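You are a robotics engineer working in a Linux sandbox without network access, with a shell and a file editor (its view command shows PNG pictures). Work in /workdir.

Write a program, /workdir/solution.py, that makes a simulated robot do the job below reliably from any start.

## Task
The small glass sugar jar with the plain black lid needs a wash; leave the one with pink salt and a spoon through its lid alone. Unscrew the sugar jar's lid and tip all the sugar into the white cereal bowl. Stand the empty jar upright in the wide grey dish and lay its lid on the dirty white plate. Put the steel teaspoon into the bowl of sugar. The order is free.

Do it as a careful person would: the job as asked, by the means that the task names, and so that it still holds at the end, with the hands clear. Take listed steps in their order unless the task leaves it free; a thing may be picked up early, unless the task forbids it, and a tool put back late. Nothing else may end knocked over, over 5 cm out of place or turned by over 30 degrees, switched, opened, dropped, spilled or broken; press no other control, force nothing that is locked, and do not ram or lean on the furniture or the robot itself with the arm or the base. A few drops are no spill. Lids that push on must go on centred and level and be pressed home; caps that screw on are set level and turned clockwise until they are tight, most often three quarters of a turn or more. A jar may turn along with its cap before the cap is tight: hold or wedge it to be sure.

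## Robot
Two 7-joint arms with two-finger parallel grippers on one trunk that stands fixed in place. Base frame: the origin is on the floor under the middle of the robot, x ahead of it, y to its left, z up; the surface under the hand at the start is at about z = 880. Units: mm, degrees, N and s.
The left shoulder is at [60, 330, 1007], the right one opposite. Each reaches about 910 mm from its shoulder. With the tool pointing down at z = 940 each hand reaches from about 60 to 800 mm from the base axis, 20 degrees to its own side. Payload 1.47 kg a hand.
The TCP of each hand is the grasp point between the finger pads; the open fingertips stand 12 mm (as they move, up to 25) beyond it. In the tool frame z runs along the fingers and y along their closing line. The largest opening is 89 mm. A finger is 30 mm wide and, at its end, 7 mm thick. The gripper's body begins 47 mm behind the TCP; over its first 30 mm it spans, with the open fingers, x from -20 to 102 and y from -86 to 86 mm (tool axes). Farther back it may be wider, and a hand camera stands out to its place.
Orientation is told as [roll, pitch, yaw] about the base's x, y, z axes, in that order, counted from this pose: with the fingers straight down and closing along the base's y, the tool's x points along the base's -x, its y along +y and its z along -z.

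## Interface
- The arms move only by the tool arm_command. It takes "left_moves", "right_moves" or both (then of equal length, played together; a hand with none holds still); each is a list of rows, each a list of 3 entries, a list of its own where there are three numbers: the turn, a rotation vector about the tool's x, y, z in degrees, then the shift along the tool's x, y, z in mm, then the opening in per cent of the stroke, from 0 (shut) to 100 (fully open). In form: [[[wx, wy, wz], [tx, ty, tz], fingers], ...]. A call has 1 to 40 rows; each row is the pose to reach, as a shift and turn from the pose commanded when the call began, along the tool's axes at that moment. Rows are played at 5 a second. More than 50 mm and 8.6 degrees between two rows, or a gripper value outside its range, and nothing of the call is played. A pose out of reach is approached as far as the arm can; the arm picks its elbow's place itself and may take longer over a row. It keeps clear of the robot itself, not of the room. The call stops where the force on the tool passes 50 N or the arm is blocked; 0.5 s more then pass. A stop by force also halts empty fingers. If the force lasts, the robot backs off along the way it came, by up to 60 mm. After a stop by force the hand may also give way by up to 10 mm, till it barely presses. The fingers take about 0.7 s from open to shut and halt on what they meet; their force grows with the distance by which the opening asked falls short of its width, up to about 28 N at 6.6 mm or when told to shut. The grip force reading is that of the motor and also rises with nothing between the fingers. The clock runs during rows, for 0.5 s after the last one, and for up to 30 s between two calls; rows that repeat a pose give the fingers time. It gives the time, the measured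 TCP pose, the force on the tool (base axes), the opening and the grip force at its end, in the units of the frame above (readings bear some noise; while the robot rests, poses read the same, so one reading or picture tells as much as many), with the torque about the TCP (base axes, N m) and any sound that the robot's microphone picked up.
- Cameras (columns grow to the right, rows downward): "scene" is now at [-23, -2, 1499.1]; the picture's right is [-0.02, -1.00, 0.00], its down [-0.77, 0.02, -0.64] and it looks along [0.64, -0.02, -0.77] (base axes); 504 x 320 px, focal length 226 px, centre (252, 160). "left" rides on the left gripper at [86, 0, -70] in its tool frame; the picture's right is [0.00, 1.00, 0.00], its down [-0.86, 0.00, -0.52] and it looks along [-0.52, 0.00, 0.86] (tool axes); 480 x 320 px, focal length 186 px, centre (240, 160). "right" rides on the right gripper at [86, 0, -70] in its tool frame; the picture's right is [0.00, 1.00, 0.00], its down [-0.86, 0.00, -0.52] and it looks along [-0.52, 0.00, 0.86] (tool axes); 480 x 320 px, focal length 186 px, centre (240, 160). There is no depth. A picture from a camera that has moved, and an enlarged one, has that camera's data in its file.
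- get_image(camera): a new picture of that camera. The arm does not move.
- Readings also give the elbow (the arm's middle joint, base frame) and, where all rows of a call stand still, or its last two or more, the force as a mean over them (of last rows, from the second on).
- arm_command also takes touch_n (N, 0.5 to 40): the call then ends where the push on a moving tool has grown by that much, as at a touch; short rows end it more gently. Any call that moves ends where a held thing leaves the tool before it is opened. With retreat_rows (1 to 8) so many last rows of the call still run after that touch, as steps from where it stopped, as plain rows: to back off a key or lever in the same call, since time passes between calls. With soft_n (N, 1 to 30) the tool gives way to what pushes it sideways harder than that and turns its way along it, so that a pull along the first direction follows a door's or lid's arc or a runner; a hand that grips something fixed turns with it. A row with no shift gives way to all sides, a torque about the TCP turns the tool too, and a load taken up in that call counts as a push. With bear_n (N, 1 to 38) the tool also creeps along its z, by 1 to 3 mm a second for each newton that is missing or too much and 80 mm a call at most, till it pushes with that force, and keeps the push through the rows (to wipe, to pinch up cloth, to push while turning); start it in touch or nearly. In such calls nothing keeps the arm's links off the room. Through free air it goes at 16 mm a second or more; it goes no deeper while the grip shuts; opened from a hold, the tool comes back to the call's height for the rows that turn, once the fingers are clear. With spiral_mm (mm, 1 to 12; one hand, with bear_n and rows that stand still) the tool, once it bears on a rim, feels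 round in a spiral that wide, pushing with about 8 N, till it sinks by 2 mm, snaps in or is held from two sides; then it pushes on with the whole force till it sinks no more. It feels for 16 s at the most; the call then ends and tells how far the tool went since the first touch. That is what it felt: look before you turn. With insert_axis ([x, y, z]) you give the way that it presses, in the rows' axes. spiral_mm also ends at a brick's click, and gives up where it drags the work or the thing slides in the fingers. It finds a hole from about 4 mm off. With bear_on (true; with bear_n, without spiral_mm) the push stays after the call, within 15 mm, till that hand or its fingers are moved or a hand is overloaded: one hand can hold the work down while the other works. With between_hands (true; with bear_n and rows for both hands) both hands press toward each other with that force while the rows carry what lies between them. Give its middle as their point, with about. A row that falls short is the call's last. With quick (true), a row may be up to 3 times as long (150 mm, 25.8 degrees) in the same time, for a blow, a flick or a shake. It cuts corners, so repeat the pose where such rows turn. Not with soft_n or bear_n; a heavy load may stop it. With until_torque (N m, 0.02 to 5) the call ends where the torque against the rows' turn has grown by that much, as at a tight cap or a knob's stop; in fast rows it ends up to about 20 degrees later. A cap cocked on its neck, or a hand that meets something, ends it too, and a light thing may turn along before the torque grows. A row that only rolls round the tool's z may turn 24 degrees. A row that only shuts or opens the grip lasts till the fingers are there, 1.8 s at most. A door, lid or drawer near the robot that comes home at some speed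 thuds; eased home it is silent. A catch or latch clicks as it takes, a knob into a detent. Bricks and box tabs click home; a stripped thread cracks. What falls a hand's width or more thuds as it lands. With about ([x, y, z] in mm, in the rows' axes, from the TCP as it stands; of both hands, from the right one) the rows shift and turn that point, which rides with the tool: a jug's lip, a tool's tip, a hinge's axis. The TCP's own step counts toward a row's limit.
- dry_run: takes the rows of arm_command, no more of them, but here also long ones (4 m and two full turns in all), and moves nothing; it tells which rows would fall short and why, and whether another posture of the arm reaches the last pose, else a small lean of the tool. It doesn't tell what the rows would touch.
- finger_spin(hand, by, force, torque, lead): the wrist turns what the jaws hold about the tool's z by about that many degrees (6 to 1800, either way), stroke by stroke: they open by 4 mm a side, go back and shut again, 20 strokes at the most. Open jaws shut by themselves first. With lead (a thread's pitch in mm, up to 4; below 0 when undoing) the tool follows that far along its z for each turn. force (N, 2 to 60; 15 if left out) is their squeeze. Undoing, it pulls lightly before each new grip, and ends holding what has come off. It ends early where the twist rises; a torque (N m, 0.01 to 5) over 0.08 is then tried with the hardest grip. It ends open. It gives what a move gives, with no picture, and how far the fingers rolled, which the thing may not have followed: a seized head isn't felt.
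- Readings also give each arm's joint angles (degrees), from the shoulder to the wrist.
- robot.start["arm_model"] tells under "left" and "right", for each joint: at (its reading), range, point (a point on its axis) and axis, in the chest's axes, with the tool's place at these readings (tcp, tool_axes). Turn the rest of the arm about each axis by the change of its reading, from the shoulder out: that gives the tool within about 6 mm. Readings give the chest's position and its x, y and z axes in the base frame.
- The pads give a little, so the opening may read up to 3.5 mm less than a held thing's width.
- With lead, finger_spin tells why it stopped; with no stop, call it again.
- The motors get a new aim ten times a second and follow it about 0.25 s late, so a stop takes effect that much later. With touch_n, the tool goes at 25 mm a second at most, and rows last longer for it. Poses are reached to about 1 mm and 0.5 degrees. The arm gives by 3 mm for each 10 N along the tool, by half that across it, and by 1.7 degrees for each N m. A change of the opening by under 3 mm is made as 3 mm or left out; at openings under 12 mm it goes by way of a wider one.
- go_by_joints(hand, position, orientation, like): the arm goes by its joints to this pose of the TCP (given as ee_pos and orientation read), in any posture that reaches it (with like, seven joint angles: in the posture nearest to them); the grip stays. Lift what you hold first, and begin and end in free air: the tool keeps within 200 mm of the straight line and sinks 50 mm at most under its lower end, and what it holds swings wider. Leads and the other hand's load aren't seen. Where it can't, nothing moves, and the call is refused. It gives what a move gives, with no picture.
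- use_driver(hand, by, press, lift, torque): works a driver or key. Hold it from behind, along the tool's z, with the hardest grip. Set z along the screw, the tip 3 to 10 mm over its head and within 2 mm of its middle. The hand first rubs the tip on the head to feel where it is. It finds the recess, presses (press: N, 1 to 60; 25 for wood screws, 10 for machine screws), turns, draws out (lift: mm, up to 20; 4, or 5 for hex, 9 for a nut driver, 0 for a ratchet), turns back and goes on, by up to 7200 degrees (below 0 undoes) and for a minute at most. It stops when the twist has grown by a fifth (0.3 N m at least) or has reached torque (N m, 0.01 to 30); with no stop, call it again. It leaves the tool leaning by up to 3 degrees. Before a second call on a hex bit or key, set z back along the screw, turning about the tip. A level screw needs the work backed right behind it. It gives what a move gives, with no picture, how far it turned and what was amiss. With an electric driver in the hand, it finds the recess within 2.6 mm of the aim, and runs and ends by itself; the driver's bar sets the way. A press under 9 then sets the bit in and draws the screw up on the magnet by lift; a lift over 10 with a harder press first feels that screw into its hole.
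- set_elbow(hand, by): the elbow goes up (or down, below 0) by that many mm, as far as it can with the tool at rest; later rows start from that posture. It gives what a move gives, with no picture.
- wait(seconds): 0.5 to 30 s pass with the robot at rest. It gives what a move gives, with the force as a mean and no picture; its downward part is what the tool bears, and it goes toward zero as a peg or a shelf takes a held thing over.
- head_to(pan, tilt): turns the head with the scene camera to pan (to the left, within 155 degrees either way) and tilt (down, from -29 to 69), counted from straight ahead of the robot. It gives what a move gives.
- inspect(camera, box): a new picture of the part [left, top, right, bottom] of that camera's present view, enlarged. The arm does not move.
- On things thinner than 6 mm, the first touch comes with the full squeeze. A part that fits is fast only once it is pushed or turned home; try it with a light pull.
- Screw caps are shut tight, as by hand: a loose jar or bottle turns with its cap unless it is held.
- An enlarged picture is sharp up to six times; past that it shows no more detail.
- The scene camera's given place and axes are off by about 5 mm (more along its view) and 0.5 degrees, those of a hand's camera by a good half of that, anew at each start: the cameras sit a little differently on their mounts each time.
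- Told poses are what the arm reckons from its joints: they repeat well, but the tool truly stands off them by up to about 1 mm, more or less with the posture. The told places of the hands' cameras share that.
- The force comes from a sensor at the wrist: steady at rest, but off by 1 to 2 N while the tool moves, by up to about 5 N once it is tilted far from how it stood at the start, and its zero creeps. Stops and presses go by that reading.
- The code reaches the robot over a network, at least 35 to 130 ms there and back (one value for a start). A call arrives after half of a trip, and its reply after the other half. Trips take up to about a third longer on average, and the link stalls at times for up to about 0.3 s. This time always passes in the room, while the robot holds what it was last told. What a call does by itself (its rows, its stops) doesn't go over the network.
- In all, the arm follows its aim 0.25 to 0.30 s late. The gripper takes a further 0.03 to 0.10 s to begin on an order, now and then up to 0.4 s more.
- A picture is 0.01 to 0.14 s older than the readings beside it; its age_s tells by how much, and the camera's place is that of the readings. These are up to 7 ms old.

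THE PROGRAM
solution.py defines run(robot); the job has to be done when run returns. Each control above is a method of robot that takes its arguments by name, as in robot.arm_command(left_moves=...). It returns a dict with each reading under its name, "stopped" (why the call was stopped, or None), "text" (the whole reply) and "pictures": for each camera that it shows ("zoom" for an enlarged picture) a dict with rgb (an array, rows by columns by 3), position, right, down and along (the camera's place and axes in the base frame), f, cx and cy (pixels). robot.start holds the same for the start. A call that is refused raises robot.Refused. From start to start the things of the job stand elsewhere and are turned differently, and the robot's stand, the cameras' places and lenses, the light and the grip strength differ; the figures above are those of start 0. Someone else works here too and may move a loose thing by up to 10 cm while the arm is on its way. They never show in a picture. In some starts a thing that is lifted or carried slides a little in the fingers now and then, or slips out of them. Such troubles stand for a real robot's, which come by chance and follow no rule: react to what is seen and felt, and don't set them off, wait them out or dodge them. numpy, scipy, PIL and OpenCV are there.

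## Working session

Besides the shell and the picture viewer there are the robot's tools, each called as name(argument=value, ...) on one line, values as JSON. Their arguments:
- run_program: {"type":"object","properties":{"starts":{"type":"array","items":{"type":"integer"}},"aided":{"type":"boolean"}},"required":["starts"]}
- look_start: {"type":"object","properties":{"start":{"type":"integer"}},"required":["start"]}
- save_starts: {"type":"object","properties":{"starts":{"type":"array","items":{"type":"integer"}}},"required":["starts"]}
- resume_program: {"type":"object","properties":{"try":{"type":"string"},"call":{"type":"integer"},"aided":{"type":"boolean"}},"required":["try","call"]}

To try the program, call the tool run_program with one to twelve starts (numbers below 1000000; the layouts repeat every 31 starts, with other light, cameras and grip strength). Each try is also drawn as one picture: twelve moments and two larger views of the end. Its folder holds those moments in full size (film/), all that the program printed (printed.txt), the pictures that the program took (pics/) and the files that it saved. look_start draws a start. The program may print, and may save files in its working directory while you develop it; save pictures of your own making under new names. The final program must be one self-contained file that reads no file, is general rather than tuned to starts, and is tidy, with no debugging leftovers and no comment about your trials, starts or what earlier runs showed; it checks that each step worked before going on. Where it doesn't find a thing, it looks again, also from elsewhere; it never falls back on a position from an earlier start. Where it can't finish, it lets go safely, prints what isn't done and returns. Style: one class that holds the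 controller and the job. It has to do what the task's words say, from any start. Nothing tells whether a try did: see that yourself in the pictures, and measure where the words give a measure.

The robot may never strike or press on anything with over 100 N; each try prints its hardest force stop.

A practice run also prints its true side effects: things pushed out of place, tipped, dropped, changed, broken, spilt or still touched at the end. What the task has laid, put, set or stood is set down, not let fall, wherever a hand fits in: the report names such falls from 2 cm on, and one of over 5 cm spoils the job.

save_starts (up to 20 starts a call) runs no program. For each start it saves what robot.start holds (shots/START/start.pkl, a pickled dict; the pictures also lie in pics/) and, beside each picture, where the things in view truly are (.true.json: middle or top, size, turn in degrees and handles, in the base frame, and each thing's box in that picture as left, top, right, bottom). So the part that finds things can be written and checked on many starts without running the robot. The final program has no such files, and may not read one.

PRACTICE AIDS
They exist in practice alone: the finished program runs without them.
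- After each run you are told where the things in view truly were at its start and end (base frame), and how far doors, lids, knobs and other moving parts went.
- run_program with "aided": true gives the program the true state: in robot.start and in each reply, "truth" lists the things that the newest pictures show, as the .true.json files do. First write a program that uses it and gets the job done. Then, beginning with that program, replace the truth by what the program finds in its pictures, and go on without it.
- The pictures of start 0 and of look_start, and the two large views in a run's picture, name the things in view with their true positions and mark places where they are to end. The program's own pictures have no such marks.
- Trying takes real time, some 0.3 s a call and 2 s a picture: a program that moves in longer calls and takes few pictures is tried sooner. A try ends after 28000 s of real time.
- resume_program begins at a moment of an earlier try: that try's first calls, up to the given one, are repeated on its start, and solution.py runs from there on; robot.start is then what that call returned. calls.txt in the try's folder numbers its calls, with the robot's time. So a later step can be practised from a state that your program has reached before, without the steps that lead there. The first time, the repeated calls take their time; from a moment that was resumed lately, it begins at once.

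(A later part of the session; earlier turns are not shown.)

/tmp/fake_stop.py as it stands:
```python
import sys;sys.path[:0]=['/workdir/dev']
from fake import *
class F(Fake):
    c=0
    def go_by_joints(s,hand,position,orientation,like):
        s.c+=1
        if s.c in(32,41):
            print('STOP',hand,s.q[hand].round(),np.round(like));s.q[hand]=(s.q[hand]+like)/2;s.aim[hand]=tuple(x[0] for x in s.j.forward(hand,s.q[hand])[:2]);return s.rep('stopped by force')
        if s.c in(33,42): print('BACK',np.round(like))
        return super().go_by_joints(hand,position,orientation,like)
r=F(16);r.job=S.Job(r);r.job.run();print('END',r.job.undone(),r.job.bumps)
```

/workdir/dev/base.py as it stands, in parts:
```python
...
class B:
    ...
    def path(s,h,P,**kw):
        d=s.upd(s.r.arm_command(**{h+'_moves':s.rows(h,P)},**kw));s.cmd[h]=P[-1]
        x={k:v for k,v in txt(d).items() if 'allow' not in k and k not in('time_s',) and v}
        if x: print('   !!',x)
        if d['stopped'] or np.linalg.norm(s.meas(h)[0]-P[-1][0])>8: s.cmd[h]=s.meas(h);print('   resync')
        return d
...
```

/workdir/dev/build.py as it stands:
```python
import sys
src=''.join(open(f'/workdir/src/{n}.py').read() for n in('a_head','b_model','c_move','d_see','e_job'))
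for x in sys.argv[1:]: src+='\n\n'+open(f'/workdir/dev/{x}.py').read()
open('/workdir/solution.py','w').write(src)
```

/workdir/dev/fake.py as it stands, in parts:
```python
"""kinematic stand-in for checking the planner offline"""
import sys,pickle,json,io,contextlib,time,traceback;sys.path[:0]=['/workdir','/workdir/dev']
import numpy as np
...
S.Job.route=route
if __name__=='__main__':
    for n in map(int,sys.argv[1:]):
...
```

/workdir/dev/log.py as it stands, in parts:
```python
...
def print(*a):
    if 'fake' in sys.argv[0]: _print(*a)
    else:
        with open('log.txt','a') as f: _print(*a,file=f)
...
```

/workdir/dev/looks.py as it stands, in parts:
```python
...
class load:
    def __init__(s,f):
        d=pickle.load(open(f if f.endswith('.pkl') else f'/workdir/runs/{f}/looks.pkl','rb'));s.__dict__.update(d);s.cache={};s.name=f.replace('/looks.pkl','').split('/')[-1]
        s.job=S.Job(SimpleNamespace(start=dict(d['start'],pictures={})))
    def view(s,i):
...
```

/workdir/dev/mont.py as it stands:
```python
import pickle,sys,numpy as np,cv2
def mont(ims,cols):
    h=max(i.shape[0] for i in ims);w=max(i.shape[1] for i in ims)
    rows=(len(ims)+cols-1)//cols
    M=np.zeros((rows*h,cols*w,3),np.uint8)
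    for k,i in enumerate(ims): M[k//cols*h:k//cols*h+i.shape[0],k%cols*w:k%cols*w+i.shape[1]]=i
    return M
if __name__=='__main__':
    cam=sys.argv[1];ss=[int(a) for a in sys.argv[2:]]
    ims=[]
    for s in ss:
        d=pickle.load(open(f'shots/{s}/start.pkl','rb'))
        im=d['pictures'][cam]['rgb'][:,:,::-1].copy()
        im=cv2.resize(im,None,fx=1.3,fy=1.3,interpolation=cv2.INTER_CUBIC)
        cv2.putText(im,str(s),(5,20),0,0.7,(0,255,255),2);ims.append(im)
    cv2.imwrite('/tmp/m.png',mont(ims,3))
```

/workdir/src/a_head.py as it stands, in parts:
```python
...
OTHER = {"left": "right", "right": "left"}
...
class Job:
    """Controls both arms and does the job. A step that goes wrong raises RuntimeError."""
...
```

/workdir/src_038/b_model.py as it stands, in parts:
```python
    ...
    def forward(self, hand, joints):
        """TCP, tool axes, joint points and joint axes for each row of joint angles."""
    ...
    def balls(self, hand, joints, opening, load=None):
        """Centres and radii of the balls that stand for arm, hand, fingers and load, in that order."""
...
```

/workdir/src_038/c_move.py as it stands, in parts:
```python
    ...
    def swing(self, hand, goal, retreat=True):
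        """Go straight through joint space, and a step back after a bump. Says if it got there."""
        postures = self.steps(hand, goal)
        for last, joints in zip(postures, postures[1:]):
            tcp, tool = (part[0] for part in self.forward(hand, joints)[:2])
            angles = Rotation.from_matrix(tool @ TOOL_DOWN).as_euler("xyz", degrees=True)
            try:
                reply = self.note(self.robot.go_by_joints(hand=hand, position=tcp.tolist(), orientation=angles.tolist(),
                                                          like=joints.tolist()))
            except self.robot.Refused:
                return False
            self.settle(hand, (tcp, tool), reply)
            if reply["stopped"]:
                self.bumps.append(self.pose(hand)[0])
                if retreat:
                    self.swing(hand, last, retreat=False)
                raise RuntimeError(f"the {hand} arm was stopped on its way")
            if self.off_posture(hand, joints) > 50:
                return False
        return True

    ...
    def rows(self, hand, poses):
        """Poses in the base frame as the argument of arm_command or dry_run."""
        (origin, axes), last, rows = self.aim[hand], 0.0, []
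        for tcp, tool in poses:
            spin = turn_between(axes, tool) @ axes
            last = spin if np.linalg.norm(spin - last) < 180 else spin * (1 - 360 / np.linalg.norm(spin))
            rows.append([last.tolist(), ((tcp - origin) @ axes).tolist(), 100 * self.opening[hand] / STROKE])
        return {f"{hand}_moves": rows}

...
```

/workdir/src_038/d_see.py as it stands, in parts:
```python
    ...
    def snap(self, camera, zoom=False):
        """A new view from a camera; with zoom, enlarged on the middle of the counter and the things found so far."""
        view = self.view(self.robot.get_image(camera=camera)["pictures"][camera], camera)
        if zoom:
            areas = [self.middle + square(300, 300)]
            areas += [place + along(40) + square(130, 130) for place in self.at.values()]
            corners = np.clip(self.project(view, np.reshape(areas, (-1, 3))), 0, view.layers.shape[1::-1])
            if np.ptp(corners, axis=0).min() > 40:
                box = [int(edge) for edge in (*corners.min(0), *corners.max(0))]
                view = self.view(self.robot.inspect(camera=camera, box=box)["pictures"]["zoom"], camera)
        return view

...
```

```bash
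cd /workdir && sed -i "s/SimpleNamespace(start=dict(d\['start'\],pictures={}))/SimpleNamespace(start=dict(d['start'],pictures={}),Refused=KeyError)/" dev/looks.py && cd /tmp && timeout 500 python /tmp/fake_stop.py | grep -E "STOP|BACK|Trouble|END|Not done|use |Error" | cut -c1-150
```

```text
      use jar/r:6 [53.4, 69.5] [62, 17, -30, 129, 152, 49, -156]
STOP left [-15. -16.  33.  92.  52. 120. -39.] [ 18. -16.   6.  86.  47.  92. -19.]
BACK [-15. -16.  33.  92.  52. 120. -39.]
Trouble: the left arm was stopped on its way.
STOP right [ -27.  -14.   -2.  102.   95.   93. -111.] [ -51.  -14.   -1.   97.   81.  111. -103.]
BACK [ -27.  -14.   -2.  102.   95.   93. -111.]
Trouble: the right arm was stopped on its way.
      use jar/r:5 [53.2, 60.0] [-81, -35, 112, 131, 156, 59, -136]
      use None/l:4 [-44.3, 88.8, 6.4] [21, 16, 10, 87, -3, 77, 40]
      use plate/l:3 [145.4, 4.8, 1.1, 19.7, -0.0] [32, 24, -33, 100, 11, 65, 141]
      use jar/r:1 [65.2, 61.4] [-19, 22, 55, 120, 121, 26, -153]
      use bowl/r:9 [116.3, 0.8, -4.0, 12.1, 18.4, 85.4, 23.1] [37, 11, 15, 111, 83, 60, -72]
      use dish/r:1 [47.5, 60.7, 12.6, 42.9] [-7, -22, -57, 152, 51, 76, -135]
      use spoon/l:3 [2.2, 0.9, 13.2] [44, 44, -17, 65, 13, 70, -48]
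      use bowl/l:1 [-114.7, 36.0, 30.9, -17.1] [43, -39, -6, 156, -38, 75, -62]
END [] [array([ 296. ,    6.8, 1297.3]), array([ 483.5, -359.1, 1400.1])]
```

```bash
cd /workdir && rm -rf src_040 && cp -r src src_040 && python dev/build.py && cp solution.py final_040.py && awk 'length>120' solution.py; python -m pyflakes solution.py 2>/dev/null; grep -nE "open\(|pickle|truth|import |print\(" solution.py; wc -l solution.py
```

```text
6:from collections import Counter
7:from contextlib import suppress
8:from functools import partial
9:from types import SimpleNamespace
11:import cv2
12:import numpy as np
13:from scipy import ndimage
14:from scipy.spatial.transform import Rotation
1026:            print("Some sugar is still in the jar.")
1276:                print(f"Trouble: {trouble}.")
1288:        print(f"Not done: {', '.join(self.undone()) or 'the last check'}.")
1292 solution.py
```

run_program(starts=[155,157,158,160,161,162,164,165,166,167,168,169])

```text
start 155: the program ran to its end; ended at 286 s after 207 calls; force stops 0; side effects: none; picture: runs/040_start155/film.png
truly, at the start (base frame, mm): sugar jar middle [351.0, -84.0, 932.0], turned 153.0 degrees; cereal bowl middle [371.0, 103.0, 914.0], turned -64.0 degrees; pasta bowl middle [388.0, -315.0, 902.0], turned -170.0 degrees; sugar jar lid middle [351.0, -84.0, 981.0], turned 153.0 degrees; lunch plate middle [601.0, 284.0, 890.0], turned -6.0 degrees; teaspoon middle [697.0, -52.0, 887.0], turned 115.0 degrees
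truly, at the end (base frame, mm): sugar jar middle [390.0, -316.0, 939.0], turned -152.0 degrees; cereal bowl middle [371.0, 103.0, 914.0], turned -64.0 degrees; pasta bowl middle [388.0, -315.0, 902.0], turned -170.0 degrees; sugar jar lid middle [604.0, 287.0, 896.0], turned 170.0 degrees; lunch plate middle [601.0, 284.0, 890.0], turned -6.0 degrees; teaspoon middle [369.0, 77.0, 928.0], turned 98.0 degrees; lid middle [580.0, 438.0, 996.0], turned -60.0 degrees; steel pot clip middle [755.0, -588.0, 1259.0], turned -90.0 degrees; frother plunger middle [755.0, -614.0, 1232.0], turned -90.0 degrees
truly, parts that move: tea drawer slides from 0 (shut) to 420 (open) mm: 0 at the start, 0 to 0 on the way, 0 at the end; cutlery drawer slides from 0 (shut) to 420 (open) mm: 0 at the start, 0 to 0 on the way, 0 at the end; kettle switch turns from 0 (shut) to 14 (open) degrees: 0 at the start, 0 to 0 on the way, 0 at the end; kettle lid turns from 0 (shut) to 82 (open) degrees: -0 at the start, -0 to -0 on the way, -0 at the end; spray bottle trigger turns from 0 (shut) to 20 (open) degrees: -0 at the start, -0 to -0 on the way, -0 at the end; toaster browning dial turns from 0 (shut) to 250 (open) degrees: 100 at the start, 100 to 100 on the way, 100 at the end; utensil drawer slides from 0 (shut) to 420 (open) mm: 0 at the start, 0 to 0 on the way, 0 at the end

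start 157: the program ran to its end; ended at 299 s after 211 calls; force stops 0; side effects: none; picture: runs/040_start157/film.png
truly, at the start (base frame, mm): sugar jar middle [677.0, 38.0, 932.0], turned -101.0 degrees; cereal bowl middle [424.0, 248.0, 914.0], turned 63.0 degrees; pasta bowl middle [383.0, -297.0, 902.0], turned -80.0 degrees; sugar jar lid middle [677.0, 38.0, 981.0], turned -101.0 degrees; lunch plate middle [655.0, 300.0, 890.0], turned -90.0 degrees; teaspoon middle [661.0, -109.0, 887.0], turned -6.0 degrees; lid middle [580.0, 438.0, 996.0], turned -60.0 degrees; sponge middle [600.0, -305.0, 896.0]
truly, at the end (base frame, mm): sugar jar middle [381.0, -302.0, 939.0], turned -105.0 degrees; cereal bowl middle [424.0, 248.0, 914.0], turned 63.0 degrees; pasta bowl middle [383.0, -297.0, 902.0], turned -80.0 degrees; sugar jar lid middle [654.0, 301.0, 896.0], turned -142.0 degrees; lunch plate middle [655.0, 300.0, 890.0], turned -90.0 degrees; teaspoon middle [433.0, 273.0, 927.0], turned -113.0 degrees; lid middle [580.0, 438.0, 996.0], turned -60.0 degrees; steel pot clip middle [755.0, -588.0, 1259.0], turned -90.0 degrees; frother plunger middle [755.0, -614.0, 1232.0], turned -90.0 degrees
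truly, parts that move: kettle switch turns from 0 (shut) to 14 (open) degrees: 0 at the start, 0 to 0 on the way, 0 at the end; kettle lid turns from 0 (shut) to 82 (open) degrees: -0 at the start, -0 to -0 on the way, -0 at the end; tea drawer slides from 0 (shut) to 420 (open) mm: 0 at the start, 0 to 0 on the way, 0 at the end; cutlery drawer slides from 0 (shut) to 420 (open) mm: 0 at the start, 0 to 0 on the way, 0 at the end; toaster browning dial turns from 0 (shut) to 250 (open) degrees: 100 at the start, 100 to 100 on the way, 100 at the end; toaster lever slides from 0 (shut) to 76 (open) mm: -0 at the start, -0 to -0 on the way, -0 at the end; utensil drawer slides from 0 (shut) to 420 (open) mm: 0 at the start, 0 to 0 on the way, 0 at the end; spray bottle trigger turns from 0 (shut) to 20 (open) degrees: -0 at the start, -0 to -0 on the way, -0 at the end

start 158: the program ran to its end; ended at 337 s after 239 calls; force stops 0; side effects: none; picture: runs/040_start158/film.png
truly, at the start (base frame, mm): sugar jar middle [631.0, -77.0, 932.0], turned -141.0 degrees; cereal bowl middle [408.0, 107.0, 914.0], turned -17.0 degrees; pasta bowl middle [527.0, -548.0, 902.0], turned -5.0 degrees; sugar jar lid middle [631.0, -77.0, 981.0], turned -141.0 degrees; lunch plate middle [660.0, 165.0, 890.0], turned -61.0 degrees; teaspoon middle [653.0, -180.0, 887.0], turned -178.0 degrees
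truly, at the end (base frame, mm): sugar jar middle [525.0, -553.0, 939.0], turned 180.0 degrees; cereal bowl middle [408.0, 107.0, 914.0], turned -17.0 degrees; pasta bowl middle [527.0, -548.0, 902.0], turned -5.0 degrees; sugar jar lid middle [657.0, 164.0, 896.0], turned 113.0 degrees; lunch plate middle [660.0, 165.0, 890.0], turned -62.0 degrees; teaspoon middle [427.0, 83.0, 929.0], turned 140.0 degrees; lid middle [630.0, 388.0, 996.0], turned -60.0 degrees
truly, parts that move: toaster browning dial turns from 0 (shut) to 250 (open) degrees: 100 at the start, 100 to 100 on the way, 100 at the end; toaster lever slides from 0 (shut) to 76 (open) mm: -0 at the start, -0 to -0 on the way, -0 at the end; kettle lid turns from 0 (shut) to 82 (open) degrees: -0 at the start, -0 to -0 on the way, -0 at the end; kettle switch turns from 0 (shut) to 14 (open) degrees: 0 at the start, 0 to 0 on the way, 0 at the end; tea drawer slides from 0 (shut) to 420 (open) mm: 0 at the start, 0 to 0 on the way, 0 at the end; cutlery drawer slides from 0 (shut) to 420 (open) mm: 0 at the start, 0 to 0 on the way, 0 at the end; utensil drawer slides from 0 (shut) to 420 (open) mm: 0 at the start, 0 to 0 on the way, 0 at the end; spray bottle trigger turns from 0 (shut) to 20 (open) degrees: -0 at the start, -0 to -0 on the way, -0 at the end
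Trouble: the right hand missed the spoon.

start 160: the program ran to its end; ended at 267 s after 184 calls; force stops 0; side effects: none; picture: runs/040_start160/film.png
truly, at the start (base frame, mm): sugar jar middle [468.0, -6.0, 932.0], turned -95.0 degrees; cereal bowl middle [628.0, 11.0, 914.0], turned 7.0 degrees; pasta bowl middle [451.0, -431.0, 902.0], turned -11.0 degrees; sugar jar lid middle [468.0, -6.0, 981.0], turned -95.0 degrees; lunch plate middle [705.0, 250.0, 890.0], turned -90.0 degrees; teaspoon middle [700.0, -147.0, 887.0], turned 29.0 degrees
truly, at the end (base frame, mm): sugar jar middle [452.0, -434.0, 939.0], turned -147.0 degrees; cereal bowl middle [628.0, 11.0, 914.0], turned 7.0 degrees; pasta bowl middle [451.0, -431.0, 902.0], turned -11.0 degrees; sugar jar lid middle [706.0, 249.0, 896.0], turned 94.0 degrees; lunch plate middle [705.0, 250.0, 890.0], turned -90.0 degrees; teaspoon middle [640.0, 33.0, 927.0], turned -110.0 degrees; lid middle [630.0, 388.0, 996.0], turned -60.0 degrees
truly, parts that move: tea drawer slides from 0 (shut) to 420 (open) mm: 0 at the start, 0 to 0 on the way, 0 at the end; kettle switch turns from 0 (shut) to 14 (open) degrees: 0 at the start, 0 to 0 on the way, 0 at the end; toaster browning dial turns from 0 (shut) to 250 (open) degrees: 100 at the start, 100 to 100 on the way, 100 at the end; kettle lid turns from 0 (shut) to 82 (open) degrees: -0 at the start, -0 to -0 on the way, -0 at the end; toaster lever slides from 0 (shut) to 76 (open) mm: -0 at the start, -0 to -0 on the way, -0 at the end; cutlery drawer slides from 0 (shut) to 420 (open) mm: 0 at the start, 0 to 0 on the way, 0 at the end; utensil drawer slides from 0 (shut) to 420 (open) mm: 0 at the start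, 0 to 0 on the way, 0 at the end; spray bottle trigger turns from 0 (shut) to 20 (open) degrees: -0 at the start, -0 to -0 on the way, -0 at the end

start 161: the program ran to its end; ended at 498 s after 376 calls; force stops 0; side effects: none; picture: runs/040_start161/film.png
truly, at the start (base frame, mm): sugar jar middle [335.0, -144.0, 932.0], turned -77.0 degrees; cereal bowl middle [380.0, 55.0, 914.0], turned 27.0 degrees; pasta bowl middle [378.0, -343.0, 902.0], turned -91.0 degrees; sugar jar lid middle [335.0, -144.0, 981.0], turned -77.0 degrees; lunch plate middle [598.0, 232.0, 890.0], turned 0.0 degrees; teaspoon middle [554.0, -58.0, 887.0], turned -84.0 degrees
truly, at the end (base frame, mm): sugar jar middle [375.0, -340.0, 939.0], turned -99.0 degrees; cereal bowl middle [380.0, 55.0, 914.0], turned 27.0 degrees; pasta bowl middle [378.0, -343.0, 902.0], turned -91.0 degrees; sugar jar lid middle [596.0, 234.0, 896.0], turned 58.0 degrees; lunch plate middle [598.0, 232.0, 890.0], turned 0.0 degrees; teaspoon middle [364.0, 75.0, 927.0], turned -58.0 degrees; lid middle [580.0, 438.0, 996.0], turned -60.0 degrees; steel pot clip middle [755.0, -587.0, 1259.0], turned -90.0 degrees; frother plunger middle [755.0, -614.0, 1232.0], turned -90.0 degrees
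truly, parts that move: tea drawer slides from 0 (shut) to 420 (open) mm: 0 at the start, 0 to 0 on the way, 0 at the end; cutlery drawer slides from 0 (shut) to 420 (open) mm: 0 at the start, 0 to 0 on the way, 0 at the end; kettle lid turns from 0 (shut) to 82 (open) degrees: -0 at the start, -0 to -0 on the way, -0 at the end; kettle switch turns from 0 (shut) to 14 (open) degrees: 0 at the start, 0 to 0 on the way, 0 at the end; spray bottle trigger turns from 0 (shut) to 20 (open) degrees: -0 at the start, -0 to -0 on the way, -0 at the end; toaster lever slides from 0 (shut) to 76 (open) mm: -0 at the start, -0 to -0 on the way, -0 at the end; toaster browning dial turns from 0 (shut) to 250 (open) degrees: 100 at the start, 100 to 100 on the way, 100 at the end; utensil drawer slides from 0 (shut) to 420 (open) mm: 0 at the start, 0 to 0 on the way, 0 at the end
Trouble: the left hand did not get to the jar.
Trouble: the left hand fell short: out of reach.
Trouble: the spoon slipped out of the right hand.

start 162: the program ran to its end; ended at 251 s after 180 calls; force stops 0; side effects: none; picture: runs/040_start162/film.png
truly, at the start (base frame, mm): sugar jar middle [551.0, 94.0, 932.0], turned 50.0 degrees; cereal bowl middle [458.0, 313.0, 914.0], turned 42.0 degrees; pasta bowl middle [470.0, -270.0, 902.0], turned -90.0 degrees; sugar jar lid middle [551.0, 94.0, 981.0], turned 50.0 degrees; lunch plate middle [725.0, 236.0, 890.0], turned 0.0 degrees; teaspoon middle [717.0, -32.0, 887.0], turned 157.0 degrees
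truly, at the end (base frame, mm): sugar jar middle [473.0, -266.0, 939.0], turned 70.0 degrees; cereal bowl middle [458.0, 313.0, 914.0], turned 42.0 degrees; pasta bowl middle [470.0, -270.0, 902.0], turned -90.0 degrees; sugar jar lid middle [723.0, 239.0, 896.0], turned -13.0 degrees; lunch plate middle [725.0, 236.0, 890.0], turned 0.0 degrees; teaspoon middle [476.0, 333.0, 927.0], turned -135.0 degrees; lid middle [630.0, 488.0, 996.0], turned -60.0 degrees
truly, parts that move: spray bottle trigger turns from 0 (shut) to 20 (open) degrees: -0 at the start, -0 to -0 on the way, -0 at the end; kettle switch turns from 0 (shut) to 14 (open) degrees: 0 at the start, 0 to 0 on the way, 0 at the end; tea drawer slides from 0 (shut) to 420 (open) mm: 0 at the start, 0 to 0 on the way, 0 at the end; kettle lid turns from 0 (shut) to 82 (open) degrees: -0 at the start, -0 to -0 on the way, -0 at the end; toaster browning dial turns from 0 (shut) to 250 (open) degrees: 100 at the start, 100 to 100 on the way, 100 at the end; cutlery drawer slides from 0 (shut) to 420 (open) mm: 0 at the start, 0 to 0 on the way, 0 at the end; utensil drawer slides from 0 (shut) to 420 (open) mm: 0 at the start, 0 to 0 on the way, 0 at the end; toaster lever slides from 0 (shut) to 76 (open) mm: -0 at the start, -0 to -0 on the way, -0 at the end

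start 164: the program ran to its end; ended at 296 s after 206 calls; force stops 0; side effects: none; picture: runs/040_start164/film.png
truly, at the start (base frame, mm): sugar jar middle [482.0, -200.0, 932.0], turned 88.0 degrees; cereal bowl middle [577.0, 52.0, 914.0], turned -89.0 degrees; pasta bowl middle [498.0, -588.0, 902.0], turned 145.0 degrees; sugar jar lid middle [482.0, -200.0, 981.0], turned 88.0 degrees; lunch plate middle [705.0, 250.0, 890.0], turned -90.0 degrees; teaspoon middle [745.0, -77.0, 887.0], turned -126.0 degrees
truly, at the end (base frame, mm): sugar jar middle [499.0, -585.0, 939.0], turned -20.0 degrees; cereal bowl middle [577.0, 52.0, 914.0], turned -89.0 degrees; pasta bowl middle [498.0, -588.0, 902.0], turned 145.0 degrees; sugar jar lid middle [703.0, 248.0, 896.0], turned -40.0 degrees; lunch plate middle [705.0, 250.0, 890.0], turned -90.0 degrees; teaspoon middle [568.0, 77.0, 927.0], turned -86.0 degrees; lid middle [630.0, 388.0, 996.0], turned -60.0 degrees
truly, parts that move: cutlery drawer slides from 0 (shut) to 420 (open) mm: 0 at the start, 0 to 0 on the way, 0 at the end; tea drawer slides from 0 (shut) to 420 (open) mm: 0 at the start, 0 to 0 on the way, 0 at the end; kettle switch turns from 0 (shut) to 14 (open) degrees: 0 at the start, 0 to 0 on the way, 0 at the end; toaster browning dial turns from 0 (shut) to 250 (open) degrees: 100 at the start, 100 to 100 on the way, 100 at the end; kettle lid turns from 0 (shut) to 82 (open) degrees: -0 at the start, -0 to -0 on the way, -0 at the end; toaster lever slides from 0 (shut) to 76 (open) mm: -0 at the start, -0 to -0 on the way, -0 at the end; utensil drawer slides from 0 (shut) to 420 (open) mm: 0 at the start, 0 to 0 on the way, 0 at the end; spray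 bottle trigger turns from 0 (shut) to 20 (open) degrees: -0 at the start, -0 to -0 on the way, -0 at the end

start 165: the program ran to its end; ended at 267 s after 185 calls; force stops 0; side effects: none; picture: runs/040_start165/film.png
truly, at the start (base frame, mm): sugar jar middle [528.0, 34.0, 932.0], turned 84.0 degrees; cereal bowl middle [465.0, 253.0, 914.0], turned -170.0 degrees; pasta bowl middle [441.0, -250.0, 902.0], turned 86.0 degrees; sugar jar lid middle [528.0, 34.0, 981.0], turned 84.0 degrees; lunch plate middle [697.0, 277.0, 890.0], turned -86.0 degrees; teaspoon middle [656.0, -24.0, 887.0], turned -58.0 degrees
truly, at the end (base frame, mm): sugar jar middle [439.0, -250.0, 939.0], turned 89.0 degrees; cereal bowl middle [465.0, 253.0, 914.0], turned -170.0 degrees; pasta bowl middle [441.0, -250.0, 902.0], turned 86.0 degrees; sugar jar lid middle [700.0, 276.0, 896.0], turned 130.0 degrees; lunch plate middle [697.0, 277.0, 890.0], turned -86.0 degrees; teaspoon middle [454.0, 277.0, 927.0], turned -59.0 degrees; lid middle [630.0, 438.0, 996.0], turned -60.0 degrees
truly, parts that move: tea drawer slides from 0 (shut) to 420 (open) mm: 0 at the start, 0 to 0 on the way, 0 at the end; kettle switch turns from 0 (shut) to 14 (open) degrees: 0 at the start, 0 to 0 on the way, 0 at the end; kettle lid turns from 0 (shut) to 82 (open) degrees: -0 at the start, -0 to -0 on the way, -0 at the end; toaster lever slides from 0 (shut) to 76 (open) mm: -0 at the start, -0 to -0 on the way, -0 at the end; toaster browning dial turns from 0 (shut) to 250 (open) degrees: 100 at the start, 100 to 100 on the way, 100 at the end; cutlery drawer slides from 0 (shut) to 420 (open) mm: 0 at the start, 0 to 0 on the way, 0 at the end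; utensil drawer slides from 0 (shut) to 420 (open) mm: 0 at the start, 0 to 0 on the way, 0 at the end

start 166: the program ran to its end; ended at 283 s after 198 calls; force stops 0; side effects: none; picture: runs/040_start166/film.png
truly, at the start (base frame, mm): sugar jar middle [362.0, -35.0, 932.0], turned 79.0 degrees; cereal bowl middle [384.0, 145.0, 914.0], turned -107.0 degrees; pasta bowl middle [479.0, -575.0, 902.0], turned 175.0 degrees; sugar jar lid middle [362.0, -35.0, 981.0], turned 79.0 degrees; lunch plate middle [625.0, 172.0, 890.0], turned -179.0 degrees; teaspoon middle [677.0, -82.0, 887.0], turned 63.0 degrees; lid middle [580.0, 338.0, 996.0], turned -60.0 degrees; juice box middle [580.0, 338.0, 939.0], turned -60.0 degrees
truly, at the end (base frame, mm): sugar jar middle [480.0, -571.0, 939.0], turned -5.0 degrees; cereal bowl middle [384.0, 145.0, 914.0], turned -107.0 degrees; pasta bowl middle [479.0, -575.0, 902.0], turned 175.0 degrees; sugar jar lid middle [627.0, 172.0, 896.0], turned 56.0 degrees; lunch plate middle [625.0, 172.0, 890.0], turned -179.0 degrees; teaspoon middle [361.0, 157.0, 926.0], turned -35.0 degrees; lid middle [580.0, 338.0, 996.0], turned -60.0 degrees
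truly, parts that move: tea drawer slides from 0 (shut) to 420 (open) mm: 0 at the start, 0 to 0 on the way, 0 at the end; kettle switch turns from 0 (shut) to 14 (open) degrees: 0 at the start, 0 to 0 on the way, 0 at the end; toaster browning dial turns from 0 (shut) to 250 (open) degrees: 100 at the start, 100 to 100 on the way, 100 at the end; kettle lid turns from 0 (shut) to 82 (open) degrees: -0 at the start, -0 to -0 on the way, -0 at the end; toaster lever slides from 0 (shut) to 76 (open) mm: -0 at the start, -0 to -0 on the way, -0 at the end; cutlery drawer slides from 0 (shut) to 420 (open) mm: 0 at the start, 0 to 0 on the way, 0 at the end; utensil drawer slides from 0 (shut) to 420 (open) mm: 0 at the start, 0 to 0 on the way, 0 at the end

start 167: the program ran to its end; ended at 345 s after 242 calls; force stops 0; side effects: none; picture: runs/040_start167/film.png
truly, at the start (base frame, mm): sugar jar middle [562.0, -144.0, 932.0], turned 143.0 degrees; cereal bowl middle [520.0, 16.0, 914.0], turned 161.0 degrees; pasta bowl middle [470.0, -370.0, 902.0], turned -90.0 degrees; sugar jar lid middle [562.0, -144.0, 981.0], turned 143.0 degrees; lunch plate middle [705.0, 250.0, 890.0], turned -90.0 degrees; teaspoon middle [680.0, -163.0, 887.0], turned -130.0 degrees
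truly, at the end (base frame, mm): sugar jar middle [469.0, -376.0, 939.0], turned 116.0 degrees; cereal bowl middle [520.0, 16.0, 914.0], turned 161.0 degrees; pasta bowl middle [470.0, -370.0, 902.0], turned -90.0 degrees; sugar jar lid middle [703.0, 255.0, 896.0], turned 152.0 degrees; lunch plate middle [705.0, 250.0, 890.0], turned -90.0 degrees; teaspoon middle [512.0, 42.0, 927.0], turned -73.0 degrees; lid middle [630.0, 388.0, 996.0], turned -60.0 degrees
truly, parts that move: kettle switch turns from 0 (shut) to 14 (open) degrees: 0 at the start, 0 to 0 on the way, 0 at the end; tea drawer slides from 0 (shut) to 420 (open) mm: 0 at the start, 0 to 0 on the way, 0 at the end; spray bottle trigger turns from 0 (shut) to 20 (open) degrees: -0 at the start, -0 to -0 on the way, -0 at the end; cutlery drawer slides from 0 (shut) to 420 (open) mm: 0 at the start, 0 to 0 on the way, 0 at the end; toaster browning dial turns from 0 (shut) to 250 (open) degrees: 100 at the start, 100 to 100 on the way, 100 at the end; kettle lid turns from 0 (shut) to 82 (open) degrees: -0 at the start, -0 to -0 on the way, -0 at the end; toaster lever slides from 0 (shut) to 76 (open) mm: -0 at the start, -0 to -0 on the way, -0 at the end; utensil drawer slides from 0 (shut) to 420 (open) mm: 0 at the start, 0 to 0 on the way, 0 at the end
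Trouble: the right hand missed the spoon.

start 168: the program ran to its end; ended at 264 s after 186 calls; force stops 0; side effects: none; picture: runs/040_start168/film.png
truly, at the start (base frame, mm): sugar jar middle [439.0, -113.0, 932.0], turned -142.0 degrees; cereal bowl middle [713.0, -53.0, 914.0], turned 44.0 degrees; pasta bowl middle [495.0, -548.0, 902.0], turned 12.0 degrees; sugar jar lid middle [439.0, -113.0, 981.0], turned -142.0 degrees; lunch plate middle [755.0, 200.0, 890.0], turned -90.0 degrees; teaspoon middle [758.0, -219.0, 887.0], turned 179.0 degrees; lid middle [680.0, 338.0, 996.0], turned -60.0 degrees
truly, at the end (base frame, mm): sugar jar middle [495.0, -541.0, 939.0], turned 153.0 degrees; cereal bowl middle [713.0, -53.0, 914.0], turned 44.0 degrees; pasta bowl middle [495.0, -548.0, 902.0], turned 12.0 degrees; sugar jar lid middle [753.0, 205.0, 896.0], turned 67.0 degrees; lunch plate middle [755.0, 200.0, 890.0], turned -90.0 degrees; teaspoon middle [718.0, -25.0, 927.0], turned -97.0 degrees
truly, parts that move: tea drawer slides from 0 (shut) to 420 (open) mm: 0 at the start, 0 to 0 on the way, 0 at the end; toaster browning dial turns from 0 (shut) to 250 (open) degrees: 100 at the start, 100 to 100 on the way, 100 at the end; kettle switch turns from 0 (shut) to 14 (open) degrees: 0 at the start, 0 to 0 on the way, 0 at the end; kettle lid turns from 0 (shut) to 82 (open) degrees: -0 at the start, -0 to -0 on the way, -0 at the end; toaster lever slides from 0 (shut) to 76 (open) mm: -0 at the start, -0 to -0 on the way, -0 at the end; spray bottle trigger turns from 0 (shut) to 20 (open) degrees: -0 at the start, -0 to -0 on the way, -0 at the end; cutlery drawer slides from 0 (shut) to 420 (open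) mm: 0 at the start, 0 to 0 on the way, 0 at the end; utensil drawer slides from 0 (shut) to 420 (open) mm: 0 at the start, 0 to 0 on the way, 0 at the end

start 169: the program ran to its end; ended at 326 s after 222 calls; force stops 0; side effects: none; picture: runs/040_start169/film.png
truly, at the start (base frame, mm): sugar jar middle [388.0, -167.0, 932.0], turned -59.0 degrees; cereal bowl middle [385.0, 221.0, 914.0], turned -131.0 degrees; pasta bowl middle [358.0, -464.0, 902.0], turned -85.0 degrees; sugar jar lid middle [388.0, -167.0, 981.0], turned -59.0 degrees; lunch plate middle [605.0, 250.0, 890.0], turned -90.0 degrees; teaspoon middle [531.0, -22.0, 887.0], turned -105.0 degrees; plastic beaker middle [645.0, -454.0, 977.0], turned -90.0 degrees; sponge middle [550.0, -355.0, 896.0]; plastic beaker middle [645.0, -454.0, 943.0], turned -90.0 degrees; dish brush middle [625.0, -278.0, 900.0], turned 1.0 degrees; salt spoon middle [721.0, -543.0, 976.0], turned -115.0 degrees; salt jar lid middle [721.0, -543.0, 983.0], turned -90.0 degrees; cutlery caddy middle [717.0, -668.0, 1212.0], turned -90.0 degrees
truly, at the end (base frame, mm): sugar jar middle [357.0, -471.0, 939.0], turned -137.0 degrees; cereal bowl middle [385.0, 221.0, 914.0], turned -131.0 degrees; pasta bowl middle [358.0, -464.0, 902.0], turned -85.0 degrees; sugar jar lid middle [604.0, 247.0, 896.0], turned 112.0 degrees; lunch plate middle [605.0, 250.0, 890.0], turned -90.0 degrees; teaspoon middle [366.0, 245.0, 923.0], turned -52.0 degrees; lid middle [530.0, 388.0, 996.0], turned -60.0 degrees; steel pot clip middle [705.0, -637.0, 1259.0], turned -90.0 degrees; frother plunger middle [705.0, -664.0, 1232.0], turned -90.0 degrees; juice box middle [530.0, 388.0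, 939.0], turned -60.0 degrees; cutlery caddy middle [717.0, -668.0, 1212.0], turned -90.0 degrees
truly, parts that move: toaster browning dial turns from 0 (shut) to 250 (open) degrees: 100 at the start, 100 to 100 on the way, 100 at the end; toaster lever slides from 0 (shut) to 76 (open) mm: -0 at the start, -0 to -0 on the way, -0 at the end; kettle lid turns from 0 (shut) to 82 (open) degrees: -0 at the start, -0 to -0 on the way, -0 at the end; tea drawer slides from 0 (shut) to 420 (open) mm: 0 at the start, 0 to 0 on the way, 0 at the end; cutlery drawer slides from 0 (shut) to 420 (open) mm: 0 at the start, 0 to 0 on the way, 0 at the end; kettle switch turns from 0 (shut) to 14 (open) degrees: 0 at the start, 0 to 0 on the way, 0 at the end; utensil drawer slides from 0 (shut) to 420 (open) mm: 0 at the start, 0 to 0 on the way, 0 at the end; spray bottle trigger turns from 0 (shut) to 20 (open) degrees: -0 at the start, -0 to -0 on the way, -0 at the end
Trouble: the spoon slipped out of the right hand.
```

```bash
cd /workdir; awk '{print $1,$2,$4,$5,$6}' runs/040_start161/calls.txt | awk '{k=$3" "$4" "$5; if(k==p){n++}else{if(p!="")printf "%s x%d; ",s,n; s=$1"@"$2" "k;n=1;p=k}} END{print s,n}' | sed 's/go_by_joints/J/g; s/arm_command/R/g; s/get_image/I/g; s/  */ /g' | cut -c1-2600; python dev/build.py log
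```

```text
1@2.0 J x6; 7@9.3 R x1; 8@11.4 J x3; 11@15.0 R x1; 12@16.2 head_to x1; 13@16.2 I x1; 14@16.3 inspect x1; 15@16.4 I x2; 17@18.4 J x3; 20@21.3 I x1; 21@23.4 J x6; 27@31.1 I x1; 28@33.1 J x3; 31@41.0 I x1; 32@47.0 J x8; 40@56.8 dry_run x1; 41@57.6 R x1; 42@57.7 I x3; 45@59.1 R x1; 46@59.2 I x1; 47@60.4 R x1; 48@60.5 I x1; 49@61.7 R x1; 50@61.8 I x1; 51@62.6 R x2; 53@67.3 J x37; 90@136.9 R x3; 93@142.4 J x4; 97@149.2 R x1; 98@151.5 J x6; 104@160.3 R x1; 105@161.3 head_to x1; 106@161.4 I x1; 107@161.5 inspect x1; 108@161.5 I x2; 110@169.4 J x7; 117@178.2 dry_run x1; 118@179.0 R x1; 119@179.1 I x3; 122@180.5 R x1; 123@180.5 I x1; 124@181.8 R x1; 125@181.8 I x1; 126@183.1 R x1; 127@183.1 I x1; 128@184.0 R x2; 130@188.4 J x10; 140@203.0 dry_run x1; 141@204.6 R x5; 146@210.9 J x5; 151@216.5 R x1; 152@218.8 J x6; 158@227.5 R x1; 159@228.5 head_to x1; 160@228.6 I x1; 161@228.7 inspect x1; 162@228.7 I x2; 164@249.7 J x2; 166@251.0 dry_run x1; 167@251.8 R x1; 168@251.9 I x3; 171@253.3 R x1; 172@253.3 I x1; 173@254.7 R x1; 174@254.8 I x1; 175@256.0 R x1; 176@256.1 I x1; 177@256.9 R x3; 180@260.9 dry_run x1; 181@264.3 R x5; 186@271.4 I x1; 187@273.1 J x2; 189@274.4 dry_run x1; 190@275.2 R x1; 191@275.2 I x3; 194@276.5 R x1; 195@276.5 I x1; 196@277.6 R x1; 197@277.6 I x1; 198@278.7 R x1; 199@278.7 I x1; 200@279.6 R x2; 202@284.2 J x4; 206@288.7 dry_run x1; 207@289.5 R x2; 209@291.1 I x1; 210@291.9 R x16; 226@314.0 dry_run x1; 227@317.1 R x1; 228@317.1 I x3; 231@319.2 R x4; 235@324.0 I x1; 236@327.0 J x6; 242@336.0 R x2; 244@347.7 J x1; 245@347.8 dry_run x1; 246@348.6 R x1; 247@348.6 I x3; 250@350.0 R x1; 251@350.1 I x1; 252@351.3 R x1; 253@351.4 I x1; 254@352.6 R x1; 255@352.7 I x1; 256@353.5 R x3; 259@360.6 J x1; 260@360.6 dry_run x1; 261@364.2 R x1; 262@364.3 I x3; 265@368.1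 R x1; 266@368.2 I x3; 269@375.7 R x3; 272@387.8 dry_run x1; 273@392.0 R x1; 274@392.1 I x4; 278@393.9 R x4; 282@399.7 I x1; 283@400.6 R x1; 284@402.3 J x1; 285@403.1 R x1; 286@404.1 head_to x1; 287@404.2 I x1; 288@404.3 inspect x1; 289@404.4 I x2; 291@423.0 J x3; 294@425.8 dry_run x1; 295@427.4 R x1; 296@427.4 I x1; 297@429.2 R x2; 299@430.2 I x1; 300@431.8 R x1; 301@431.8 I x1; 302@433.1 R x5; 307@439.9 wait x1; 308@441.1 R x4; 312@446.6 J x3; 315@450.7 R x1; 316@451.8 head_to x1; 317@451.8 I x1; 318@451.9 inspect x1; 319@452.0 I x2; 321@462.4 J x3; 324@465.6 dry_run x1; 325@466.4 R x1; 326@466.5 I x1; 327@468.2 R x2; 329@469.4 I x1; 330@470.9 R x1; 331@471.0 I x1; 332@472.3 R x5; 337@478.6 dry_run x1; 338@482.0 R x1; 339@482.0 I x3; 342@483.9 R x5; 347@489.8 I x1; 348@490.6 R x1; 349@492.6 J x3;
```

run_program(starts=[161])

```text
start 161: the program ran to its end; ended at 399 s after 304 calls; force stops 0; side effects: none; picture: runs/041_start161/film.png
truly, at the start (base frame, mm): sugar jar middle [335.0, -144.0, 932.0], turned -77.0 degrees; cereal bowl middle [380.0, 55.0, 914.0], turned 27.0 degrees; pasta bowl middle [378.0, -343.0, 902.0], turned -91.0 degrees; sugar jar lid middle [335.0, -144.0, 981.0], turned -77.0 degrees; lunch plate middle [598.0, 232.0, 890.0], turned 0.0 degrees; teaspoon middle [554.0, -58.0, 887.0], turned -84.0 degrees
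truly, at the end (base frame, mm): sugar jar middle [374.0, -340.0, 939.0], turned -158.0 degrees; cereal bowl middle [380.0, 55.0, 914.0], turned 27.0 degrees; pasta bowl middle [378.0, -343.0, 902.0], turned -91.0 degrees; sugar jar lid middle [597.0, 234.0, 896.0], turned 149.0 degrees; lunch plate middle [598.0, 232.0, 890.0], turned 0.0 degrees; teaspoon middle [353.0, 60.0, 927.0], turned -18.0 degrees; lid middle [580.0, 438.0, 996.0], turned -60.0 degrees; steel pot clip middle [755.0, -587.0, 1259.0], turned -90.0 degrees; frother plunger middle [755.0, -614.0, 1232.0], turned -90.0 degrees
truly, parts that move: tea drawer slides from 0 (shut) to 420 (open) mm: 0 at the start, 0 to 0 on the way, 0 at the end; cutlery drawer slides from 0 (shut) to 420 (open) mm: 0 at the start, 0 to 0 on the way, 0 at the end; kettle lid turns from 0 (shut) to 82 (open) degrees: -0 at the start, -0 to -0 on the way, -0 at the end; toaster lever slides from 0 (shut) to 76 (open) mm: -0 at the start, -0 to -0 on the way, -0 at the end; kettle switch turns from 0 (shut) to 14 (open) degrees: 0 at the start, 0 to 0 on the way, 0 at the end; spray bottle trigger turns from 0 (shut) to 20 (open) degrees: -0 at the start, -0 to -0 on the way, -0 at the end; utensil drawer slides from 0 (shut) to 420 (open) mm: 0 at the start, 0 to 0 on the way, 0 at the end
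```

```bash
cd /workdir && grep -vE "^\s+[0-9.]+ (close_in|release|grip|hold_jar)|find " runs/041_start161/log.txt | sed -n '7,48p' | cut -c1-210
```

```text
      plan plan_side right cost 11.0 [-50.4, 40.2] [53, 11, 23, 135, -57, 103, 154] 0.3s
      plan plan_twist left cost 4.4 [-38.8, 82.1, 0.1] [9, 25, 64, 90, -22, 80, -14] 0.5s
      plan plan_lid left cost 0.3 [-47.1, 0.3, 0.1, 0.0, 17.8] [-15, 20, 28, 105, -11, 58, -30] 1.3s
      plan plan_side right cost 2.5 [-50.4, 66.3] [24, 17, 53, 135, -60, 110, 158] 0.3s
      route right 3 [68, 80, 90] worst 1 at 35/36 36.2
    56.1 approach right [286.8, -88.1, 1046.4] F [0.5, -0.3, 0.3] T [0.06, 0.01, -0.04] w 88.7 0.0 
      use jar/r:3 [-50.4, 66.3] [24, 17, 53, 135, -60, 110, 158]
      plan plan_twist left cost 10.3 [-16.9, 73.4, 0.0] [1, 53, 96, 87, -53, 97, 25] 0.5s
      route left 3 [55, 37, 46] worst 1 at 35/36 62.8
!! swing failed left [-37.7, 6.1, 66.4, 71.6, -6.6, 95.6, -1.8] [6.6, 48.8, 96.2, 74.9, -50.6, 104.5, 21.7] 
      route left 3 [33, 17, 34] worst 1 at 35/36 68.4
!! swing failed left [-28.8, 24.0, 99.7, 74.0, -53.6, 94.9, 5.0] [6.6, 48.8, 96.2, 74.9, -50.6, 104.5, 21.7] 
      route left 3 [22, 13, 27] worst 1 at 35/36 71.7
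!! swing failed left [-22.2, 34.7, 102.1, 81.6, -62.3, 95.3, 32.7] [6.6, 48.8, 96.2, 74.9, -50.6, 104.5, 21.7] 
      plan plan_twist left cost 10.3 [-18.0, 76.8, 0.0] [1, 43, 87, 88, -43, 89, 19] 0.5s
      route left 3 [17, 16, 19] worst 2 at 35/36 74.8
!! swing failed left [-11.9, 18.3, 74.7, 76.2, -42.6, 85.6, 25.0] [6.0, 40.1, 86.6, 76.0, -40.6, 98.5, 15.9] 
      route left 3 [15, 22, 17] worst 2 at 35/36 78.4
!! swing failed left [-12.2, 39.2, 85.7, 67.7, -25.8, 82.1, 26.4] [6.0, 40.1, 86.6, 76.0, -40.6, 98.5, 15.9] 
      route left 3 [29, 22, 11] worst 2 at 35/36 81.7
!! swing failed left [-3.8, 31.5, 78.3, 67.3, -44.4, 88.3, 20.6] [6.0, 40.1, 86.6, 76.0, -40.6, 98.5, 15.9] 
      plan plan_twist left cost 6.1 [-17.4, 98.8, 0.0] [5, 68, 109, 85, -68, 109, 30] 0.5s
      route left 3 [18, 16, 21] worst 2 at 35/36 85.0
!! swing failed left [-3.3, 45.1, 94.3, 63.2, -62.7, 90.5, 20.1] [10.6, 61.5, 110.2, 73.4, -65.8, 115.3, 26.9] 
      route left 3 [16, 24, 17] worst 2 at 35/36 89.5
!! swing failed left [0.0, 52.7, 106.4, 56.6, -52.5, 113.0, 38.5] [10.6, 61.5, 110.2, 73.4, -65.8, 115.3, 26.9] 
      route left 3 [25, 12, 17] worst 1 at 35/36 93.5
!! swing failed left [-7.8, 51.6, 105.2, 62.1, -63.7, 106.7, 23.2] [10.6, 61.5, 110.2, 73.4, -65.8, 115.3, 26.9] 
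      plan plan_twist left cost 6.4 [-17.8, 84.2, 0.0] [11, 79, 120, 84, -81, 121, 33] 0.5s
      route left 3 [13, 17, 28] worst 3 at 35/36 96.7
!! swing failed left [-5.8, 48.9, 105.5, 70.8, -79.3, 89.3, 15.2] [16.1, 71.2, 122.2, 72.5, -79.0, 125.3, 29.3] 
      route left 3 [39, 17, 19] worst 2 at 35/36 101.0
!! swing failed left [-2.4, 49.9, 108.9, 53.4, -62.4, 134.7, 25.9] [16.1, 71.2, 122.2, 72.5, -79.0, 125.3, 29.3] 
      route left 3 [20, 8, 23] worst 2 at 35/36 104.4
!! swing failed left [-10.4, 54.4, 113.4, 69.3, -65.9, 105.2, 40.6] [16.1, 71.2, 122.2, 72.5, -79.0, 125.3, 29.3] 
      plan plan_twist left cost 17.0 [-22.7, 64.5, 0.0] [2, 34, 78, 89, -33, 84, 8] 0.6s
      route left 3 [28, 24, 28] worst 11 at 35/36 108.2
!! swing failed left [-21.7, 32.5, 96.1, 77.4, -53.9, 81.6, 16.6] [7.4, 32.9, 77.3, 76.9, -32.1, 94.3, 6.6] 
      route left 3 [10, 14, 25] worst 11 at 35/36 113.0
!! swing failed left [-18.3, 15.1, 81.5, 79.5, -58.9, 87.5, 12.4] [7.4, 32.9, 77.3, 76.9, -32.1, 94.3, 6.6] 
      route left 3 [5, 17, 27] worst 11 at 35/36 116.6
!! swing failed left [-18.6, 14.6, 78.3, 77.4, -56.1, 84.4, 0.7] [7.4, 32.9, 77.3, 76.9, -32.1, 94.3, 6.6] 
```

```bash
cd /workdir && grep -E "Trouble|use |dry run|fell" runs/041_start161/log.txt | cut -c1-230; cat > /tmp/g.py <<'EOF'
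import sys,re,glob,pickle;sys.path[:0]=['/workdir','/workdir/dev']
import numpy as np, solution as S
from types import SimpleNamespace as NS
s=S.Job(NS(start={**pickle.load(open('/workdir/shots/6/start.pkl','rb')),'pictures':{}},Refused=KeyError))
def gaps(h,q,qo):
    a,ra=s.balls(h,np.array(q,float),89);b,rb=s.balls(S.OTHER[h],np.array(qo,float),66)
    G=np.linalg.norm(a[0][:,None]-b[0],axis=2)-ra[:,None]-rb;n=len(S.ARM_RADII)
    f=lambda M,i0,j0:'%4.0f(%d,%d)'%(M.min(),np.unravel_index(M.argmin(),M.shape)[0]+i0,np.unravel_index(M.argmin(),M.shape)[1]+j0)
    return 'aa'+f(G[:n,:n],0,0)+' ha'+f(G[n:,:n],n,0)+' ah'+f(G[:n,n:],0,n)+' hh'+f(G[n:,n:],n,n),G
if __name__=='__main__':
    L=open('/workdir/runs/041_start161/log.txt').read().split('\n');last=None
    for l in L:
        if 'use jar' in l: qo=eval(l[l.rindex('['):])
        if 'swing failed' in l:
            a,b=[eval(x) for x in re.findall(r'\[.*?\]',l)];h=l.split()[3]
            print('at  ',gaps(h,a,qo)[0])
            if b!=last: print('GOAL',gaps(h,b,qo)[0],np.round(s.forward(h,b)[0][0]))
            last=b
EOF
python /tmp/g.py | head -40
```

```text
      use jar/r:3 [-50.4, 66.3] [24, 17, 53, 135, -60, 110, 158]
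Trouble: the left hand did not get to the jar.
      use jar/l:1 [-136.8, 52.9] [16, 27, 23, 106, 62, 80, -129]
      use None/l:1 [-134.7, 56.5, 19.0, -0.1] [11, 42, 23, 83, 53, 86, -122]
      use jar/r:2 [-5.3, 40.7] [18, -11, 34, 159, -112, 60, 155]
      use None/l:3 [-44.9, 89.6, 2.4] [44, 24, 8, 76, -3, 80, 1]
      use plate/l:0 [-9.8, 0.6, 0.0, 0.6, 0.4] [19, 17, -10, 106, 3, 57, -2]
      use jar/r:1 [-7.5, 57.9] [4, -21, 42, 155, -102, 42, 143]
      use bowl/r:6 [3.0, -0.1, -2.3, 2.8, 18.3, 85.0, -7.4] [18, -27, 43, 143, -77, 41, 72]
      use dish/r:1 [-81.8, 60.2, 4.3, 4.2] [-11, -8, 50, 144, -52, 91, 142]
      use spoon/l:2 [1.8, -0.2, 12.4] [26, 32, 15, 85, -7, 63, -41]
      use bowl/l:1 [-16.3, 37.8, 43.7, 25.5] [26, 16, 10, 100, 10, 99, 19]
at   aa 204(10,1) ha 255(26,2) ah 204(10,22) hh 301(24,18)
GOAL aa  79(0,5) ha  66(27,4) ah 169(10,22) hh  44(24,18) [ 336. -141. 1091.]
at   aa 204(10,1) ha 199(27,3) ah 205(10,22) hh 249(26,18)
at   aa 185(0,5) ha 182(22,6) ah 201(10,22) hh 198(26,18)
at   aa 175(0,5) ha 187(22,6) ah 197(10,22) hh 213(26,18)
GOAL aa  72(0,5) ha  64(27,4) ah 175(10,22) hh  44(24,18) [ 335. -141. 1091.]
at   aa 191(10,1) ha 206(27,5) ah 192(10,22) hh 198(24,18)
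at   aa 179(7,1) ha 201(27,5) ah 188(10,22) hh 195(24,18)
at   aa 166(7,1) ha 221(27,5) ah 181(10,22) hh 226(24,18)
GOAL aa  85(0,5) ha  65(27,4) ah 157(10,22) hh  44(24,18) [ 336. -141. 1091.]
at   aa 152(7,1) ha 159(24,3) ah 175(10,22) hh 148(24,18)
at   aa 179(7,1) ha 215(27,3) ah 184(10,22) hh 203(24,18)
at   aa 174(7,1) ha 189(21,6) ah 183(10,22) hh 230(26,18)
GOAL aa  78(7,1) ha  64(27,4) ah 139(9,22) hh  44(24,18) [ 335. -141. 1091.]
at   aa 163(7,1) ha 156(24,2) ah 178(10,22) hh 179(24,18)
at   aa 188(10,1) ha 200(16,3) ah 186(10,22) hh 190(24,18)
at   aa 200(10,1) ha 205(27,3) ah 201(10,22) hh 225(26,18)
GOAL aa  67(0,5) ha  60(27,4) ah 178(10,22) hh  40(24,18) [ 335. -141. 1091.]
at   aa 160(0,5) ha 158(22,6) ah 200(10,22) hh 234(27,18)
at   aa 183(0,5) ha 186(22,6) ah 200(10,22) hh 251(27,18)
at   aa 199(10,1) ha 256(27,2) ah 199(10,22) hh 308(27,18)
GOAL aa  55(7,1) ha  66(27,4) ah 118(9,22) hh  44(24,18) [ 335. -140. 1091.]
at   aa 199(10,1) ha 197(27,3) ah 197(10,22) hh 243(24,18)
at   aa 193(10,1) ha 206(27,3) ah 192(10,22) hh 224(24,18)
GOAL aa 185(10,1) ha 204(27,3) ah 182(10,22) hh 223(24,18) [ 4.940e+02 -1.000e+00  1.224e+03]
```

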